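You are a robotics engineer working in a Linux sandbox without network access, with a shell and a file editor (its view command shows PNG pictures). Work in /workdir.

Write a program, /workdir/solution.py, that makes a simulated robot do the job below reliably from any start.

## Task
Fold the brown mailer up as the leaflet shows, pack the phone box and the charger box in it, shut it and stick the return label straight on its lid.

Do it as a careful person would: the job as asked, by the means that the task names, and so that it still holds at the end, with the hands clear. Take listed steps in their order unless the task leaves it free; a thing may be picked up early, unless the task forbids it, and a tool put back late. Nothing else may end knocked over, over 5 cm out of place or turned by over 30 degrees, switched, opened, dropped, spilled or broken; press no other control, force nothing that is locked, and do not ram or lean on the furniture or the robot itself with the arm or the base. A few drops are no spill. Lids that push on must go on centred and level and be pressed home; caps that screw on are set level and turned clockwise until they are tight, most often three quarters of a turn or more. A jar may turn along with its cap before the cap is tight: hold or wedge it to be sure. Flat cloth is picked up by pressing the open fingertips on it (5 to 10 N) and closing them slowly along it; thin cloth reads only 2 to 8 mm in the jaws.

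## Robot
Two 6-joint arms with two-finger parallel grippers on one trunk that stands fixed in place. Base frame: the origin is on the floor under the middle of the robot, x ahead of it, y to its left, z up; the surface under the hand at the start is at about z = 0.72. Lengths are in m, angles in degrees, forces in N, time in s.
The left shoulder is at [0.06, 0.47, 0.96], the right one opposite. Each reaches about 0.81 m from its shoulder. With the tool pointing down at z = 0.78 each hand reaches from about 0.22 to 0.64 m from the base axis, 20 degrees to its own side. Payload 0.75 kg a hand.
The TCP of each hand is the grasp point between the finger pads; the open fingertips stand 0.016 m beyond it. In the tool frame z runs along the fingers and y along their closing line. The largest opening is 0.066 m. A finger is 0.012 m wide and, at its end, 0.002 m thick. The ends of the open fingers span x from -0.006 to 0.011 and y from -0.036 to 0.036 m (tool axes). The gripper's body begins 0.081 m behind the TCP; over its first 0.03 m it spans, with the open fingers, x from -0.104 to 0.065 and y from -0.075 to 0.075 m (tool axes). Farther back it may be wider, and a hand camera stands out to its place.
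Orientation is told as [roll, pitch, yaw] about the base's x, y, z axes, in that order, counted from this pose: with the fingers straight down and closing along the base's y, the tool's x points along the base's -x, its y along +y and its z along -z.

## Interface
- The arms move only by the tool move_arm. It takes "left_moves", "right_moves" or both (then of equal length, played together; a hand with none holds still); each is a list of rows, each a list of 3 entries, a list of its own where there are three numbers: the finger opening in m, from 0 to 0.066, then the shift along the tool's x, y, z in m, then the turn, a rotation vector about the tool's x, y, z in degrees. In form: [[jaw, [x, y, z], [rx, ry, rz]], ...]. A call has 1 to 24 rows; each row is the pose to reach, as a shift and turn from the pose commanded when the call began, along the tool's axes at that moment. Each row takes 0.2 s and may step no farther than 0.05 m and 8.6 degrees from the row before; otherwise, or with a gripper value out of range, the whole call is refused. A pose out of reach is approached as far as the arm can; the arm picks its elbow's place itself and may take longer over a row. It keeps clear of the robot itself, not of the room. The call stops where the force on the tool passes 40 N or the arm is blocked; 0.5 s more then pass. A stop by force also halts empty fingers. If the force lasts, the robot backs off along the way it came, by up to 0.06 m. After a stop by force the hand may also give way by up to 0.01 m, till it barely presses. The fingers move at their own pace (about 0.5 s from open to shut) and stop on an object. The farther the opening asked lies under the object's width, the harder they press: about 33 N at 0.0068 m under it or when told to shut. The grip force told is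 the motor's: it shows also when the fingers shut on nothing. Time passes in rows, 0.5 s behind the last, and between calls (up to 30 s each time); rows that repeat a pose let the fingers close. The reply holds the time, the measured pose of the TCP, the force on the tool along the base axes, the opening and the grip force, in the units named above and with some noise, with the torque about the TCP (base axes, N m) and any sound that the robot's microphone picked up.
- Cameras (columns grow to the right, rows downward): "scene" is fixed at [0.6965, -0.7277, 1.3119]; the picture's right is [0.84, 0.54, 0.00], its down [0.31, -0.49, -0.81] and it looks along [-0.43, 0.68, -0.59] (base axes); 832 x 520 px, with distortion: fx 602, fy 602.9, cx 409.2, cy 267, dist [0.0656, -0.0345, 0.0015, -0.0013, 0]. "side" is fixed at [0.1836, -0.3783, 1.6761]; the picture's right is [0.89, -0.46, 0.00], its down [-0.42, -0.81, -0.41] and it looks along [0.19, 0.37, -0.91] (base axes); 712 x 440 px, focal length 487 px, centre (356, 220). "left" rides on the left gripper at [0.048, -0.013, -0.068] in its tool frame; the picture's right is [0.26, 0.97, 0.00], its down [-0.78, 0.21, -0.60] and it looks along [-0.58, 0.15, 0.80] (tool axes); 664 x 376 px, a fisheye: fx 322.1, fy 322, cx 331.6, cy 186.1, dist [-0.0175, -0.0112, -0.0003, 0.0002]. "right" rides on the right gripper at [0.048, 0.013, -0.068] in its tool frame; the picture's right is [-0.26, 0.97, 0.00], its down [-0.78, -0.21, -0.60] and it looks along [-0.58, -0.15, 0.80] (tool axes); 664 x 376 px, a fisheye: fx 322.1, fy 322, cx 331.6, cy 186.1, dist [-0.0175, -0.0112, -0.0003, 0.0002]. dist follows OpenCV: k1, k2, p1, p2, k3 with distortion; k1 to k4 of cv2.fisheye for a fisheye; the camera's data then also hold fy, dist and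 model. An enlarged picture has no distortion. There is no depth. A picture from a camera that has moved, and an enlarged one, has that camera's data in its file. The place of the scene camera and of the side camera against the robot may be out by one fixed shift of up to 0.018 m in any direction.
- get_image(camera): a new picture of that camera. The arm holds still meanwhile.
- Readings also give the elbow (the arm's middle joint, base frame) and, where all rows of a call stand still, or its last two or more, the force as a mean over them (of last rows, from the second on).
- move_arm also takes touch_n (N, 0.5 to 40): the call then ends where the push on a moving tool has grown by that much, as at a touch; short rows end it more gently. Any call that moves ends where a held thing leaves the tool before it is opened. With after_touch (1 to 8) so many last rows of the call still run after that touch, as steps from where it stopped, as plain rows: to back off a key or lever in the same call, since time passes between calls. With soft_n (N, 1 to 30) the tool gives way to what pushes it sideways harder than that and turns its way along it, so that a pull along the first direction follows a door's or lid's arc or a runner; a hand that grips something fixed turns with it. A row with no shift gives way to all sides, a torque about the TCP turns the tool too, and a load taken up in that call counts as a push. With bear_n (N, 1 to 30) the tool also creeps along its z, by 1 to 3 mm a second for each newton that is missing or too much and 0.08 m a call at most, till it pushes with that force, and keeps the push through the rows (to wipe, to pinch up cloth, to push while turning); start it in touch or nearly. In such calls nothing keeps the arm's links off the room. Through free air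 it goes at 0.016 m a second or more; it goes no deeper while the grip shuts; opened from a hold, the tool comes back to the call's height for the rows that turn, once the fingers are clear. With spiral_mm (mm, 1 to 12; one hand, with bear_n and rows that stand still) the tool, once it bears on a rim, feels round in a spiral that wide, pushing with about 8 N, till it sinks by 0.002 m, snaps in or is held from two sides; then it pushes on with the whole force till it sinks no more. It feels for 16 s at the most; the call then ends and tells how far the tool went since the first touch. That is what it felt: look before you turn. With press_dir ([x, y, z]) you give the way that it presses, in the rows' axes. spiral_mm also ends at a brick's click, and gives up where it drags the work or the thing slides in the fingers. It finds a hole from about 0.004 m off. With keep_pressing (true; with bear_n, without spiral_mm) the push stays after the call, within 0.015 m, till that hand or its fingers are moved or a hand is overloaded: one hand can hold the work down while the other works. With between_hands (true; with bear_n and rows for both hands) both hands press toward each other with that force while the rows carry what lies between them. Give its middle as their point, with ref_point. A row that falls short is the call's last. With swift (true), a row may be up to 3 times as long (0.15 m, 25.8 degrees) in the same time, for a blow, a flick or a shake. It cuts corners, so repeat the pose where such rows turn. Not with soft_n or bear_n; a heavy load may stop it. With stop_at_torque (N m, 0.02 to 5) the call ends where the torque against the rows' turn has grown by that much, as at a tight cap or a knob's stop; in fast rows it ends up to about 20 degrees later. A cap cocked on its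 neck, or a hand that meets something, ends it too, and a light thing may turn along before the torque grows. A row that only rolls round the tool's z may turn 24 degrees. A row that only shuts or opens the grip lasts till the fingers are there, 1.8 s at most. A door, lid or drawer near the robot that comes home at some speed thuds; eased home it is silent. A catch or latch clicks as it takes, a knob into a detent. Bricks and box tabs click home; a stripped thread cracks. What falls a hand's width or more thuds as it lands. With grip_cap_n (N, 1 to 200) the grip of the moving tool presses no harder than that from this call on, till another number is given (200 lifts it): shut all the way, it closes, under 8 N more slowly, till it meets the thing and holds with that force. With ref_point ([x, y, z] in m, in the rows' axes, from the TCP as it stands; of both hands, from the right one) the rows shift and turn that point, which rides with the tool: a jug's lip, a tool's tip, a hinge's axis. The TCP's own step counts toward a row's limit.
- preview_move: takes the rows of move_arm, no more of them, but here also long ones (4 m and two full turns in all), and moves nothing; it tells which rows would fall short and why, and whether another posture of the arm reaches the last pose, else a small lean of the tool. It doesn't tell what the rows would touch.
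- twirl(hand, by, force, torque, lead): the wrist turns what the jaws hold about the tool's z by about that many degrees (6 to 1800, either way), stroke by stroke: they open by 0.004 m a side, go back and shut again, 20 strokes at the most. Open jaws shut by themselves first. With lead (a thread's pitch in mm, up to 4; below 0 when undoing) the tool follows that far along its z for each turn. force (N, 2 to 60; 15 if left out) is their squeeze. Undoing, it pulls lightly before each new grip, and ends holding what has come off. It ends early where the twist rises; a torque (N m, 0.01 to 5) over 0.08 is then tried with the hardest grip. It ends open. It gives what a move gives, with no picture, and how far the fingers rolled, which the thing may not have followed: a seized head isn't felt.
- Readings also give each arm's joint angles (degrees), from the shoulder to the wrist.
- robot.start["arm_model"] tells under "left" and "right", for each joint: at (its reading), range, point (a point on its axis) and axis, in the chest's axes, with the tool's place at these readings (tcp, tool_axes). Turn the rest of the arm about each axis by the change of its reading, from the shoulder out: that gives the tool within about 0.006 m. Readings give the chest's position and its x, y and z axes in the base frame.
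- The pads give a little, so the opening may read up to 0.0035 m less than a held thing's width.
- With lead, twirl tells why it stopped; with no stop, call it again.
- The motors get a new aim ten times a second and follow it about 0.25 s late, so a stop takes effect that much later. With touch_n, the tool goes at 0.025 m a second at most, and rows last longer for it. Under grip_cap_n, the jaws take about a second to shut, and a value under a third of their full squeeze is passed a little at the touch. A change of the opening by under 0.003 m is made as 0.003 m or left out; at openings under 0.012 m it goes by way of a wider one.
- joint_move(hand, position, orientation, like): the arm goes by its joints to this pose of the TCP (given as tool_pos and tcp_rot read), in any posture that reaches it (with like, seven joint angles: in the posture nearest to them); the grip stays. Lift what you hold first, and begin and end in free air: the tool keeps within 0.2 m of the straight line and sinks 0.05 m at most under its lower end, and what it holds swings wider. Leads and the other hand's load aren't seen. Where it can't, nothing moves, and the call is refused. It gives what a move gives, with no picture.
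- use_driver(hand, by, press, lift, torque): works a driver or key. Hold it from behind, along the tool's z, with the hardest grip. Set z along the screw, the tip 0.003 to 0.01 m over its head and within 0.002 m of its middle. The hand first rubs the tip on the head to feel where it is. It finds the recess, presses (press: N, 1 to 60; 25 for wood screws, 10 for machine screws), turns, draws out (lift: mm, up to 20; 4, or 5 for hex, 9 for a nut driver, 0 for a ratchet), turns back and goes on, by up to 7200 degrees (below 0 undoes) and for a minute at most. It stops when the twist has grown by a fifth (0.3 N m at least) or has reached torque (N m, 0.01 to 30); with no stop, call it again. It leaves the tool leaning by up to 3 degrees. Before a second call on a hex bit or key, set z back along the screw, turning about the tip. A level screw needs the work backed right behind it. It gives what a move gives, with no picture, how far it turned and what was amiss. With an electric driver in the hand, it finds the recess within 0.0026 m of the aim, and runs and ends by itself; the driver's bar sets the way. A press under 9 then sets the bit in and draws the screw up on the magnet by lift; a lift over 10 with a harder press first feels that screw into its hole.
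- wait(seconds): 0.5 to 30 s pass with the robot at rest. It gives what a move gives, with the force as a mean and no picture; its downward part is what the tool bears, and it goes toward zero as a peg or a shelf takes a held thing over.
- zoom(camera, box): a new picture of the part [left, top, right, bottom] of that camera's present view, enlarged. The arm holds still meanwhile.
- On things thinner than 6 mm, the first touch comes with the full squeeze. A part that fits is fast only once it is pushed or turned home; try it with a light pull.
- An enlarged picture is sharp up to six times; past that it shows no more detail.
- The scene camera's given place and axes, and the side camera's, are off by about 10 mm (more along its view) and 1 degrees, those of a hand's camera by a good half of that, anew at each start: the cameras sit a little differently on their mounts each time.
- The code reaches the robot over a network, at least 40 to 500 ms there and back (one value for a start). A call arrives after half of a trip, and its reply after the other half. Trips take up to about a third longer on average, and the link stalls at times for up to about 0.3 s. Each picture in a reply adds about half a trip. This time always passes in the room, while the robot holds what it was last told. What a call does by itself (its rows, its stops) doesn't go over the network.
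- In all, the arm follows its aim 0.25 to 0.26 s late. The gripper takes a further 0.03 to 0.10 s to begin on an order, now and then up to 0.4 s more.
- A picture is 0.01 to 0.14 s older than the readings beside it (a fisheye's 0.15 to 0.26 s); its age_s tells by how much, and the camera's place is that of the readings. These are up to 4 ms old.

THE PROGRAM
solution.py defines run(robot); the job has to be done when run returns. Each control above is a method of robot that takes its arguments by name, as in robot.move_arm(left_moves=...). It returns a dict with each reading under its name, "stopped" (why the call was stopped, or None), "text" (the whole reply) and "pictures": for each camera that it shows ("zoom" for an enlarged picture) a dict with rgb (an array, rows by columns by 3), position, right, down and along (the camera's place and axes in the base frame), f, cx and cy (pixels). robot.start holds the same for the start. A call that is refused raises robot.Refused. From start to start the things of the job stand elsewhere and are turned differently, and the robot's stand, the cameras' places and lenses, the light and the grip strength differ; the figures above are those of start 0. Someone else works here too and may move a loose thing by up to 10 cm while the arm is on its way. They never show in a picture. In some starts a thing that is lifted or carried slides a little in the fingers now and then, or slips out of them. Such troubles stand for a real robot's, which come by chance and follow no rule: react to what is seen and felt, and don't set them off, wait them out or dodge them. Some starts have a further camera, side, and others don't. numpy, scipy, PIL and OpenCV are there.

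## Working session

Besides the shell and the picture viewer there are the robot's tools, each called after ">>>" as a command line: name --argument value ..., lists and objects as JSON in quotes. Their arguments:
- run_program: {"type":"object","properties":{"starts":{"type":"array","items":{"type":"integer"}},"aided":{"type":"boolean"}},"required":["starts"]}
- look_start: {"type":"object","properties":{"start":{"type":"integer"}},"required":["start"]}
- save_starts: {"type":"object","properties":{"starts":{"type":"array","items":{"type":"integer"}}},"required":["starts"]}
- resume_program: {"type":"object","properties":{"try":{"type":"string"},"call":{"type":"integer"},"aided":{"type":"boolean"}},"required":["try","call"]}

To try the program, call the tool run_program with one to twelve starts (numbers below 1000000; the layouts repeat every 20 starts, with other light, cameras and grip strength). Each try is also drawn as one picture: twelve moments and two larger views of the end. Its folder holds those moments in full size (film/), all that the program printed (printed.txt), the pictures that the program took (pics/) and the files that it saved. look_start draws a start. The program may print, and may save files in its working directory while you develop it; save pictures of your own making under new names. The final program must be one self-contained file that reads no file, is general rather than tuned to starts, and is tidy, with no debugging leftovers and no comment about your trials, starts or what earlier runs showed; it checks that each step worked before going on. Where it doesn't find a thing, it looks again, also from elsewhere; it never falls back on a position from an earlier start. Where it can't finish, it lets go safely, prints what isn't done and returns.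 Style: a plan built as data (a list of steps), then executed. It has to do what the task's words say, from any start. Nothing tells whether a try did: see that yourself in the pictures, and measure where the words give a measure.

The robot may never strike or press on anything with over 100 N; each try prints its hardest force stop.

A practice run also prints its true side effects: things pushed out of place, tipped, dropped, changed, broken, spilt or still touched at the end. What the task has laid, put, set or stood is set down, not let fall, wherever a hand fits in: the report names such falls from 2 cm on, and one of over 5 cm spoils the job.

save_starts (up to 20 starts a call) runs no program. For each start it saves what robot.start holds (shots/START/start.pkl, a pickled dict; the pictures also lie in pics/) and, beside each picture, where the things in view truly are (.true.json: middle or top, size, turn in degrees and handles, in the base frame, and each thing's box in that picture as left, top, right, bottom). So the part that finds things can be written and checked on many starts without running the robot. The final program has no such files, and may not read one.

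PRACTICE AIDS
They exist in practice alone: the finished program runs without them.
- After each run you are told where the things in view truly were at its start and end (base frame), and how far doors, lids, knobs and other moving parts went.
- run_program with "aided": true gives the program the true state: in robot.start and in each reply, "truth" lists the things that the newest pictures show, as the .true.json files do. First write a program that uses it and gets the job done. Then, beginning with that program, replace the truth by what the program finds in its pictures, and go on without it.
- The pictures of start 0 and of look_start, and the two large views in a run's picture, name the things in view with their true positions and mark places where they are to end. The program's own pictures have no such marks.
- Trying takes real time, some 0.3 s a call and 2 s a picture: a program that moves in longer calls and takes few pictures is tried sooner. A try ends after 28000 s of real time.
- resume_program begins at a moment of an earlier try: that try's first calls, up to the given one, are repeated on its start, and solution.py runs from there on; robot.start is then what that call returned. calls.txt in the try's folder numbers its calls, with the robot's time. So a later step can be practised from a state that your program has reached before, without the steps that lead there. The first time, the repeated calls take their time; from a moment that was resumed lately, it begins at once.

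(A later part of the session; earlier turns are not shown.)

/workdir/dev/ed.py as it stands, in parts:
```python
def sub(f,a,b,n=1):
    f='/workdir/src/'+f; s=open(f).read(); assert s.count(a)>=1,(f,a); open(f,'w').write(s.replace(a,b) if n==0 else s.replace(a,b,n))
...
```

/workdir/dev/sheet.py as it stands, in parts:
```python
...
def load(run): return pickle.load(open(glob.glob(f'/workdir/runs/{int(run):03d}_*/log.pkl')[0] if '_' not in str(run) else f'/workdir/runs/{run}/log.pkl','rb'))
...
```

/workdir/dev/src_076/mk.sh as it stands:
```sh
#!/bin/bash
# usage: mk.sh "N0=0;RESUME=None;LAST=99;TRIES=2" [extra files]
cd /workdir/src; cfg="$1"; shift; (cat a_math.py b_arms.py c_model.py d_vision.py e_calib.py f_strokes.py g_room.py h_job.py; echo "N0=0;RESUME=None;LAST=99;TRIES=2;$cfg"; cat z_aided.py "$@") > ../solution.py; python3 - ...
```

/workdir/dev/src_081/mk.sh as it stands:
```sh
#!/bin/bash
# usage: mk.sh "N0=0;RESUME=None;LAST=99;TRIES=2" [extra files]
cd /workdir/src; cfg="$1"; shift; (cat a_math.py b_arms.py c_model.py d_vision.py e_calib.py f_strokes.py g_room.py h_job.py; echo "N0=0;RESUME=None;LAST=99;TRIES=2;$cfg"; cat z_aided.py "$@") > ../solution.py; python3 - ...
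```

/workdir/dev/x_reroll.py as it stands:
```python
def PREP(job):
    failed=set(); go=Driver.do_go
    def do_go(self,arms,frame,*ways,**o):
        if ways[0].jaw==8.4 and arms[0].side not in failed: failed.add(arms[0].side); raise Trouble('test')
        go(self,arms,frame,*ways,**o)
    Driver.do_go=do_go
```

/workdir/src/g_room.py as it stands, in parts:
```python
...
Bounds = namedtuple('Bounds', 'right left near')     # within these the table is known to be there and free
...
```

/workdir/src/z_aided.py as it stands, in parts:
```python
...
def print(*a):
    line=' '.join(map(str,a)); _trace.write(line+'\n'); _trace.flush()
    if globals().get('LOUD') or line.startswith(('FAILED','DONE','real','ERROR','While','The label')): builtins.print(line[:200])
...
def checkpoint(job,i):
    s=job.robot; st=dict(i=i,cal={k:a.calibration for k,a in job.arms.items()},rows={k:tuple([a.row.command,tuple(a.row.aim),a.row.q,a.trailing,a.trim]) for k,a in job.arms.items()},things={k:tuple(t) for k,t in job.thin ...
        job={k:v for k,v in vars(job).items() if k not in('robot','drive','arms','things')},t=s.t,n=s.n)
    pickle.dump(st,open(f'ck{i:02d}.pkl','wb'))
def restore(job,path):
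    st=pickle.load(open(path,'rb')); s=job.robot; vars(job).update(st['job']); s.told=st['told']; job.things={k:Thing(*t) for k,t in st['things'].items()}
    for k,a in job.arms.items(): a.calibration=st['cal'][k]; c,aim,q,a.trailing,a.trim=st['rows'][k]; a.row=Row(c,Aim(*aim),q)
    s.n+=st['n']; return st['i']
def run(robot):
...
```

```bash
cd /workdir/src; cat d_vision.py; cat ../dev/ld.py ../dev/ed.py ../dev/sheet.py ../dev/calls.py; ls ../dev ../runs | head -150
```

```text
# ---------------------------------------------------------------- seeing

FIELD = np.array([(0.05, 0.8), (-0.6, 0.6)])        # the ranges of x and y in which things are sought


class View:
    """A picture, the joint angles of the arm that took it, and what its pixels tell."""

    def __init__(self, camera, arm=None):
        self.camera, self.arm, self.q = camera, arm, arm and arm.q
        self.as_read = camera_pose(camera)
        image = cv2.GaussianBlur(np.float32(camera['rgb']), (0, 0), 0.7)
        red, blue, grey = image[..., 0], image[..., 2], image.mean(2)
        warmth = (red - blue) / (red + blue + 10)
        lit = grey > 0.6 * np.percentile(grey, 80)
        self.warmth = warmth - np.percentile(warmth[lit], 30)
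        self.light = grey / np.percentile(grey[lit & (np.abs(self.warmth) < 0.02)], 60)
        dark = np.uint8((self.light < 0.42) & (cv2.blur(self.warmth, (3, 3)) < 0.18))
        dark = cv2.morphologyEx(dark, cv2.MORPH_OPEN, np.ones((7, 7), np.uint8))
        self.clear = np.float32(1 - cv2.dilate(dark, np.ones((5, 5), np.uint8)))    # neither a finger nor the feeder
        brown = np.clip((self.warmth - 0.13) / 0.06, -1, 1) * self.clear
        gaps = cv2.connectedComponents(np.uint8(brown <= 0))[1]
        self.brown = np.where(gaps == np.bincount(gaps[gaps > 0]).argmax(), brown, np.maximum(brown, 0))
        shade = np.log(grey + 12)
        slope = np.hypot(cv2.Sobel(shade, -1, 1, 0), cv2.Sobel(shade, -1, 0, 1)) / 8
        self.edge = (slope / (slope + 0.04) - 0.25) * self.clear

    def pose(self, calibration=None):
        if self.arm is None:
            return self.as_read
        c = self.arm.calibration if calibration is None else calibration
        return self.arm.error(self.q, c) @ self.as_read @ twist(c[:6])

    def cover(self, polygons):
        """The mask of polygons that are given in pixels."""
        mask = np.zeros(self.light.shape, np.uint8)
        for polygon in polygons:
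            cv2.fillPoly(mask, [fixed(polygon)], 1, shift=4)
        return mask

    def traced(self, *groups):
        """How well (weight, segments) groups of lines lie on edges. No pixel counts twice."""
        lines = np.zeros(self.light.shape, np.uint8)
        for weight, segments in groups:
            cv2.polylines(lines, list(fixed(segments)), False, 255 * weight, 1, cv2.LINE_AA, 4)
        return np.vdot(np.float32(lines), self.edge) / 255


def fixed(pixels):
    return np.int32(np.clip(pixels, -2000, 2000) * 16)


def climb(score, x, moves, rounds):
    """Maximise a score by trial moves, which are halved after each round."""
    best = score(x)
    for size in 0.5 ** np.arange(rounds):
        for _ in range(5):
            start = x
            for trial in moves * size:
                for step in (trial, -trial):
                    before = best
                    while (value := score(x + step)) > best:
                        best, x = value, x + step
                    if best > before:
                        break
            if x is start:
                break
            leap = x - start
            while (value := score(x + leap)) > best:
                best, x = value, x + leap
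    return x


class Outline:
    """The outlines of all panels in short segments, and how they look from a camera."""

    ORIGIN = np.array([130, 240])

    def __init__(self):
        self.owners = np.full((420, 480), -1, np.int8)      # the panel at each millimetre of the flat blank
        rings = []
        for k, panel in enumerate(PANELS.values()):
            cv2.fillPoly(self.owners, [np.int32((panel.outline + self.ORIGIN)[:, ::-1] * 16)], k, shift=4)
            rings.append(along(panel.outline, 8, 0))
        self.points, self.normals = (np.vstack(part) for part in zip(*rings))
        counts = [len(points) for points, _ in rings]
        self.panel, self.ends = np.repeat(np.arange(len(rings)), counts), np.cumsum(counts)
        self.next = np.arange(1, len(self.points) + 1)
        self.next[self.ends - 1] = self.ends - counts
        self.middles = (self.points + self.points[self.next]) / 2
        parents = np.array([list(PANELS).index(p.parent) if p.parent else -2 for p in PANELS.values()] + [-2])
        beyond = self.owner(self.middles + 1.5 * self.normals)
        self.crease = (parents[beyond] == self.panel) | (parents[self.panel] == beyond)

    def owner(self, points):
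        i, j = (np.clip(points[..., k] + self.ORIGIN[k] + 0.5, 0, self.owners.shape[k] - 1).astype(int) for k in (0, 1))
        return self.owners[i, j]

    def draw(self, camera, T, frames):
        """The pixels of the outlines, and which segments are in sight, from a camera at T on the mailer."""
        R, t = frames[:, :3, :3], frames[:, :3, 3]
        eyes = np.einsum('kji,kj->ki', R, T[:3, 3] * 1e3 - t)
        sight = eyes[self.panel] - self.points
        face = -np.sign(sight[:, 2] * (sight * self.normals).sum(1)) * CARD / 2
        points = np.einsum('nij,nj->ni', R[self.panel], self.points + face[:, None] * UP) + t[self.panel]
        middles = (points + points[self.next]) / 2
        local = (middles - t[:, None]) @ R
        behind = local[..., 2] * np.sign(eyes[:, 2:]) < -CARD * 0.6
        k, n = np.nonzero(behind)
        hits = local[k, n] + (eyes[k] - local[k, n]) * (local[k, n, 2] / (local[k, n, 2] - eyes[k, 2]))[:, None]
        seen = np.ones(len(points), bool)
        seen[n[self.owner(hits) == k]] = False
        return project(camera, T, points / 1e3), seen

    def match(self, view, T, frames):
        """How well the mailer covers the brown of a view and lies on its edges."""
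        pixels, seen = self.draw(view.camera, T, frames)
        mask = view.cover(np.split(pixels, self.ends[:-1]))
        segments = np.stack([pixels, pixels[self.next]], 1)
        edges = view.traced((0.5, segments[seen & self.crease]), (1, segments[seen & ~self.crease]))
        return cv2.mean(view.brown, mask)[0] * cv2.countNonZero(mask) + 5 * edges, mask


OUTLINE = Outline()
HINGES = list(PANELS)[1:]


class Tracker:
    """Fits the mailer's place and its loose hinges to some views.

    A state is x, y and yaw, followed by the angles of the loose hinges.
    """

    def __init__(self, views, box, angles, expected, loose):
        self.views, self.cameras, self.z = views, [view.pose() for view in views], box[2, 3]
        self.angles, self.loose = angles, loose
        self.before, self.hoped = (np.r_[xy_yaw(box), [state[name] for name in loose]]
                                   for state in (angles, {**angles, **expected}))
        self.moving = [k + 3 for k, name in enumerate(loose) if name in expected]
        self.pairs = [[3 + loose.index(PANELS[name].parent), 3 + k] for k, name in enumerate(loose)
                      if name in expected and PANELS[name].parent in expected]
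        self.stiffness = np.array([0, 0, 0] + [2 if name in expected else 6 for name in loose])

    def unpack(self, x):
        return planar(*x[:3], self.z), {**self.angles, **dict(zip(self.loose, x[3:]))}

    def matches(self, x):
        box, angles = self.unpack(x)
        frames = np.array(list(fold(angles).values()))
        return [OUTLINE.match(view, inv(box) @ T, frames) for view, T in zip(self.views, self.cameras)]

    def score(self, x):
        change = np.minimum(np.abs(x - self.before), np.abs(x - self.hoped))
        return sum(value for value, _ in self.matches(x)) - self.stiffness @ np.minimum(change, 25)

    def misfit(self, x):
        """The share of the card on which the views and the state disagree."""
        wrong = whole = 0
        for view, (_, mask) in zip(self.views, self.matches(x)):
            blobs = cv2.connectedComponents(np.uint8(view.brown > 0) | mask)[1]
            fringe = cv2.dilate(mask, np.ones((41, 41), np.uint8)) > mask
            stray = np.isin(blobs, np.unique(blobs[mask > 0])) & (view.brown > 0) & fringe
            bare = (mask > 0) & (view.brown < 0) & (np.abs(view.warmth) < 0.025) & (view.light < 1.1)
            wrong += cv2.erode(np.uint8(stray | bare), np.ones((4, 4), np.uint8)).sum()
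            whole += (mask * view.clear).sum()
        return wrong / whole if whole > 3000 else 1

    def scan(self, x, indices, values):
        trials = np.tile(x, (len(values) + 1, 1))
        trials[1:, indices] = values
        return max(trials, key=self.score)

    def refine(self, x, slide, bend, rounds):
        axes = np.eye(len(x))
        bends = np.vstack([axes[3:], *(axes[a] - 2 * axes[b] for a, b in self.pairs)]) * bend
        slides = axes[:3] * [[0.001], [0.001], [rad(0.6)]] * slide
        return climb(self.score, x, np.vstack([slides, bends]) if bend else slides, rounds)

    def follow(self, shifts=((0, 0, 0),)):
        """The best state near the known place, or near that place shifted."""
        starts = [self.scan(x, [0, 1, 2], x[:3] + shifts) for x in np.unique([self.hoped, self.before], axis=0)]
        x = max((self.refine(x, 12, 0, 3) for x in starts), key=self.score)
        for pair in self.pairs:
            x = self.scan(x, pair, list(product(range(-5, 110, 15), repeat=2)))
        for k in self.moving:
            x = self.scan(x, k, range(-32, 112, 4))
        return self.refine(x, 2, 4, 3)

    def search(self, x):
        """The best state when any hinge may have moved and the mailer may lie far off."""
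        steps = np.arange(-0.15, 0.151, 0.03)
        x = max(x, self.follow(np.array(list(product(steps, steps, rad([-50, -25, 0, 25, 50]))))), key=self.score)
        for k in range(3, len(x)):
            x = self.scan(x, k, range(-30, 112, 6))
        return self.refine(x, 4, 8, 4)


def overhead(view, images, z, cell):
    """Images of a view, redrawn as from above at a height; NaN where the view shows nothing."""
    x, y = (np.arange(low, high, cell) for low, high in FIELD)
    pixels = project(view.camera, view.pose(), np.stack(np.broadcast_arrays(x[:, None], y, z), -1))
    inside = ((pixels > 1) & (pixels < np.array(view.light.shape[::-1]) - 2)).all(-1)
    return [np.where(inside, sample(image, pixels), np.nan) for image in images]


def find_blank(views):
    """The rough pose of the flat blank, and how much of it the views show."""
    cell, half = 0.004, 80
    brown = sum(np.nan_to_num(overhead(view, [view.brown], TABLE, cell)[0]) for view in views)
    brown = np.pad(np.float32(np.clip(brown, -1, 1)), half)
    found = []
    for yaw in rad(range(-90, 91, 3)):
        mask = np.zeros((2 * half + 1,) * 2, np.uint8)
        for panel in PANELS.values():
            cv2.fillPoly(mask, [fixed((panel.outline @ rz(yaw)[:2, :2].T / 1e3 / cell + half)[:, ::-1])], 1, shift=4)
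        pattern = np.float32(2. * mask - cv2.dilate(mask, np.ones((13, 13), np.uint8)))
        _, peak, _, (j, i) = cv2.minMaxLoc(cv2.matchTemplate(brown, pattern, cv2.TM_CCORR))
        found.append((peak / np.abs(pattern).sum(), *(FIELD[:, 0] + cell * np.array([i, j])), yaw))
    return planar(*max(found)[1:]), max(found)[0]


def free_edges():
    """Points and outward normals on the flat blank's rim and round its slots."""
    points, normals = (np.vstack(part) for part in zip(*(along(panel.outline, 4) for panel in PANELS.values())))
    free = np.all([OUTLINE.owner(points + gap * normals) < 0 for gap in (1.6, 3.5)], 0)
    holes, outward = (np.vstack(part) for part in zip(*(along(slot, 4) for slot in SLOTS)))
    return (np.r_[points[free], holes] + CARD * UP) / 1e3, np.r_[normals[free], -outward]


FREE_EDGES = free_edges()


def sight_blank(view, box):
    """The pose of a hand's camera on the flat blank, from the blank's edges; None if they do not fit."""
    image = np.float32(view.camera['rgb'])
    brown = cv2.GaussianBlur(image[..., 0] - image[..., 2], (0, 0), 0.8)
    (points, normals), start, x = FREE_EDGES, inv(box) @ view.pose(), np.zeros(6)

    def pixels(x, shift=0):
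        return project(view.camera, start @ twist(x), points + shift)

    def errors(x):
        return np.r_[((pixels(x) - edge) * out).sum(1)[good], x / np.repeat([0.02, 0.1], 3)]

    def across(channel, origin, steps):
        return sample(channel, origin[:, None] + np.multiply.outer(steps, out).swapaxes(0, 1))

    for radius in (40, 25, 15, 8, 5, 3, 3):
        here = pixels(x)
        out = (pixels(x, np.cross(normals, UP) / 1e3) - here)[:, ::-1] * (1, -1)
        out *= (np.sign(((pixels(x, normals / 1e3) - here) * out).sum(1)) / norm(out, axis=1))[:, None]
        steps = np.arange(-radius, radius + 0.1, 0.5)
        drop = across(brown, here, steps - 0.5) - across(brown, here, steps + 0.5)
        k = np.argmax((drop * (1 - 0.3 * np.abs(steps) / radius))[:, 1:-1], 1)
        a, b, c = (drop[np.arange(len(k)), k + i] for i in range(3))
        edge = here + out * (steps[k + 1] + 0.25 * np.clip((c - a) / np.maximum(2 * b - a - c, 1e-3), -1, 1))[:, None]
        light = across(view.light, edge, [-3, 2, 3, 4, 6])
        good = ((b > 5) & (light[:, 1:].max(1) > 0.55 * light[:, 0]) & (across(brown, edge, [-3])[:, 0] > 20)
                & ((edge > 4) & (edge < np.array(brown.shape[::-1]) - 5)).all(1))
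        if good.sum() < 10:
            return None
        x = least_squares(errors, x, loss='cauchy', f_scale=max(0.5, radius / 5), max_nfev=10,
                          x_scale=np.repeat([0.01, 0.05], 3)).x
    misses = np.abs(errors(x)[:-6])
    return start @ twist(x) if (misses < 1).sum() > 80 and np.median(misses) < 0.5 else None


def rectangle(length, width, middle=0):
    return np.array([(1, 1), (-1, 1), (-1, -1), (1, -1)]) * (length / 2, width / 2) + (middle, 0)


# A thing's top shows marks: rectangles (mm) that are lighter, darker or bluer than what is round them.
# The first one is sought first. A mark with a depth takes in the sides of the thing, too.
Mark = namedtuple('Mark', 'quality weight outline depth')
MARKS = {'phone': (Mark('blue', 0.4, rectangle(37, 37, -38), 0), Mark('light', 0.6, rectangle(132, 58), 0)),
         'charger': (Mark('blue', 1, rectangle(56, 40), 0.018),),
         'label': (Mark('light', 0.85, rectangle(80, 60), 0), Mark('dark', 0.15, rectangle(17, 44, -22.5), 0)),
         'stuck label': (Mark('pale', 1, rectangle(80, 60), 0),)}
SIZES = {'phone': (0.132, 0.058, 0.018), 'charger': (0.056, 0.04, 0.018), 'label': (0.08, 0.06, 0.075)}


def spot(view, name, z, middle, radius):
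    """Seek a thing's top at a height, within a radius of a point. Returns a likeness (up to 1) and its pose."""
    cell, eye, marks = 0.00125, view.pose()[:3, 3], MARKS[name]
    warmth, light, clear = overhead(view, [view.warmth, view.light, view.clear], z, cell)
    shade = np.log(np.maximum(light, 0.3)) / 0.07
    qualities = {'blue': np.clip(-warmth, 0, 0.2) / 0.025, 'pale': np.clip(-warmth, -0.2, 0) / 0.025,
                 'light': shade, 'dark': -shade}
    rims = [along(mark.outline, 9) for mark in marks]

    def at(image, xy):
        return sample(image, ((xy - FIELD[:, 0]) / cell)[..., ::-1])

    def likeness(places, yaw, gaps):
        total = 0
        for mark, rim in zip(marks, rims):
            points, normals = (part[:, :2] @ rz(yaw)[:2, :2].T / 1e3 for part in rim)
            points = places[:, None] + points
            toward = (eye[:2] - points) * mark.depth / (eye[2] - z + mark.depth)
            points += toward * ((toward * normals).sum(-1, keepdims=True) > 0)
            for gap in gaps:
                contrast = at(qualities[mark.quality], points - gap * normals) - at(qualities[mark.quality], points + gap * normals)
                contrast *= at(clear, points - (gap + 3) * normals)
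                total += mark.weight * np.nan_to_num(contrast / (np.abs(contrast) + 1)).mean(1) / len(gaps)
        return total

    steps = np.arange(-radius, radius, 0.005)
    seeds = np.stack(np.meshgrid(steps, steps), -1) + middle[:2]
    seeds = seeds[(at(warmth, seeds) < -0.08) if marks[0].quality == 'blue' else (at(warmth, seeds) < 0.1) & (at(light, seeds) > 0.55)]
    if not len(seeds):
        return 0, None
    found = []
    for yaw in rad(range(0, 360, 10)):
        places = seeds - rz(yaw)[:2, :2] @ marks[0].outline.mean(0) / 1e3
        values = likeness(places, yaw, (5,))
        found.append((values.max(), *places[values.argmax()], yaw))
    fits = [climb(lambda x: likeness(x[None, :2], x[2], (1.2, 3))[0], np.array(guess[1:]), np.diag([0.002, 0.002, 0.04]), 5)
            for guess in sorted(found)[-4:]]
    value, *place = max((likeness(x[None, :2], x[2], (3,))[0], *x) for x in fits)
    return value, planar(*place, z)


def best_spot(views, *arguments):
    return max((spot(view, *arguments) for view in views), key=lambda found: found[0])


import sys,os,pickle,glob,json
sys.path.insert(0,'/workdir/dev')
from sheet import load,sheet
for _f in 'a_math b_arms c_model d_vision e_calib f_strokes g_room h_job'.split(): exec(compile(open(f'/workdir/src/{_f}.py').read(),_f,'exec'))
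np.set_printoptions(precision=3,suppress=True,linewidth=170)
def calls(run): return pickle.load(open(glob.glob(f'/workdir/runs/{run}/calls.pkl')[0],'rb'))
def ck(run,i): return pickle.load(open(glob.glob(f'/workdir/runs/{run}/ck{i:02d}.pkl')[0],'rb'))
def tips(run,t0,t1,i,sides=(1,-1)):
    st=ck(run,i); arms={s:Arm(n) for s,n in ((1,'left'),(-1,'right')) if s in sides}
    for s in arms: arms[s].calibration=st['cal'][s]
    for n,name,tag,kw,r in calls(run):
        if t0<=r['time']<=t1:
            out=''
            for s,a in arms.items():
                a.update(r); out+=f" {a.name[0]} {(apply(inv(st['job']['box'])@a.pose(),TIP)*1e3).round(1)} F{np.round(r[a.name+'_contact_force'])} w{a.width*1e3:.1f}"
            print(n,round(r['time']),out)
def sub(f,a,b,n=1):
    f='/workdir/src/'+f; s=open(f).read(); assert s.count(a)>=1,(f,a); open(f,'w').write(s.replace(a,b) if n==0 else s.replace(a,b,n))
def cut(f,a,b,new):
    f='/workdir/src/'+f; s=open(f).read(); i=s.index(a); j=s.index(b,i) if b else len(s); open(f,'w').write(s[:i]+new+s[j:])
import sys,pickle,glob,numpy as np,cv2
def load(run): return pickle.load(open(glob.glob(f'/workdir/runs/{int(run):03d}_*/log.pkl')[0] if '_' not in str(run) else f'/workdir/runs/{run}/log.pkl','rb'))
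def sheet(ims,cols,w,out='/workdir/pics/t.png'):
    ims=[cv2.resize(i,(w,int(w*ims[0].shape[0]/ims[0].shape[1])),interpolation=cv2.INTER_AREA) for i in ims]
    while len(ims)%cols: ims.append(np.zeros_like(ims[0]))
    cv2.imwrite(out,np.vstack([np.hstack(ims[i:i+cols]) for i in range(0,len(ims),cols)])[...,::-1])
if __name__=='__main__':
    L=load(sys.argv[1])
    if len(sys.argv)==2:
        print(' | '.join(f"{i}:{'LR'[e['side']<0]}{'*' if e.get('look') else ''} {e['t']:.0f}" for i,e in enumerate(L)))
    else:
        ims=[]
        for i in eval(sys.argv[4]):
            im=L[i]['c']['rgb'].copy(); cv2.putText(im,f"{i} {'LR'[L[i]['side']<0]} {L[i]['t']:.0f}",(5,25),0,0.8,(255,255,0),2); ims.append(im)
        sheet(ims,int(sys.argv[2]),int(sys.argv[3]))
import sys,pickle,glob,numpy as np
C=pickle.load(open(glob.glob(f'/workdir/runs/{sys.argv[1]}/calls.pkl')[0],'rb')); lo,hi=map(float,sys.argv[2:4])
for n,name,tag,kw,r in C:
    if lo<=r['time']<=hi:
        who=''.join(k[0]+str(len(v)) for k,v in kw.items() if k.endswith('moves')) or name[0]+kw.get('hand',' ')[0]
        print(n,f"{r['time']:.0f}",who,*[f"{h[0]}{(np.array(r[h+'_tool_pos'])*1e3-[0,0,720]).round().astype(int)}F{np.round(r[h+'_contact_force']).astype(int)}w{r[h+'_gripper_width']*1e3:.0f}/{r[h+'_grasp_force']:.0f}" for h in('left','right')],(r['stopped'] or '')[11:45])
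../dev:
a1.py
a2.py
a3.py
a4.py
a5.py
a6.py
a7.py
a8.py
base.py
cal6.pkl
calib.py
calls.py
chk.py
d_vision_old.py
dbg.py
dry.py
e1.py
e2.py
e3.py
e4.py
e5.py
e6.py
e7.py
e8.py
e9.py
ed.py
exp.py
fake.py
fk.sh
fr.py
h_job_old.py
hh.py
lay.py
ld.py
mk.sh
mkset.py
ml.py
model.py
outl.py
ov.py
p1.py
p2.py
p3.py
p4.py
p5.py
paths.py
q1.py
q2.py
set
sheet.py
src_076
src_081
steps.py
top.py
util.py
v1.py
v2.py
v2.sh
v3.py
v4.py
v5.py
v6.py
x_hold.py
x_reroll.py
z_aided_old.py

../runs:
002_start0
003_start10
004_start0
005_start19
006_start19
007_start19
008_start19
009_start19
010_start19
011_start19
012_start19
013_start19
014_start19
015_start19
016_start19
017_start19
018_start19
019_start19
020_start19
021_start19
022_start19
023_start19
024_start16
025_start16
026_start16
027_start16
028_start16
029_start16
030_start16
031_start16
032_start16
033_start16
034_start16
035_start16
036_start16
037_start16
038_start16
039_start16
040_start16
041_start16
042_start16
043_start16
044_start16
045_start16
046_start16
047_start16
048_start16
049_start16
050_start16
051_start16
052_start16
053_start16
054_start16
055_start16
056_start16
057_start0
058_start0
058_start2
058_start4
059_start4
060_start4
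061_start0
061_start4
061_start9
062_start0
063_start0
064_start4
065_start4
066_start4
067_start4
068_start4
069_start4
070_start4
071_start4
072_start4
073_start4
074_start13
074_start17
074_start18
074_start2
074_start6
074_start9
```

```bash
cd /workdir/src; python3 - <<'E'
import sys; sys.path.insert(0,'/workdir/dev')
from ed import *
sub('z_aided.py',"""job={k:v for k,v in vars(job).items() if k not in('robot','drive','arms','things')},t=s.t,n=s.n)""","""job={k:(tuple(v) if k=='bounds' and v else v) for k,v in vars(job).items() if k not in('robot','drive','arms','things')},t=s.t,n=s.n)""")
sub('z_aided.py',"""    s.n+=st['n']; return st['i']""","""    if job.bounds: job.bounds=Bounds(*(tuple(job.bounds)+(0.215,))[:3])
    s.n+=st['n']; return st['i']""")
E
./mk.sh "TRIES=4;RESUME=('081_start2',8);LAST=9" ../dev/x_reroll.py; grep -n "^8 \|^9 " ../runs/081_start2/trace.txt; python3 -c "
import pickle; s=pickle.load(open('/workdir/runs/081_start2/ck08.pkl','rb')); print(s['job']['bounds'], s['n'])"; nproc; free -g
```

```text
47:8 roll the left side over @441
52:9 roll the right side over @491
(-0.27, np.float64(0.30120790084239296)) 441
2
               total        used        free      shared  buff/cache   available
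Mem:               3           0           3           0           0           3
Swap:              0           0           0
```

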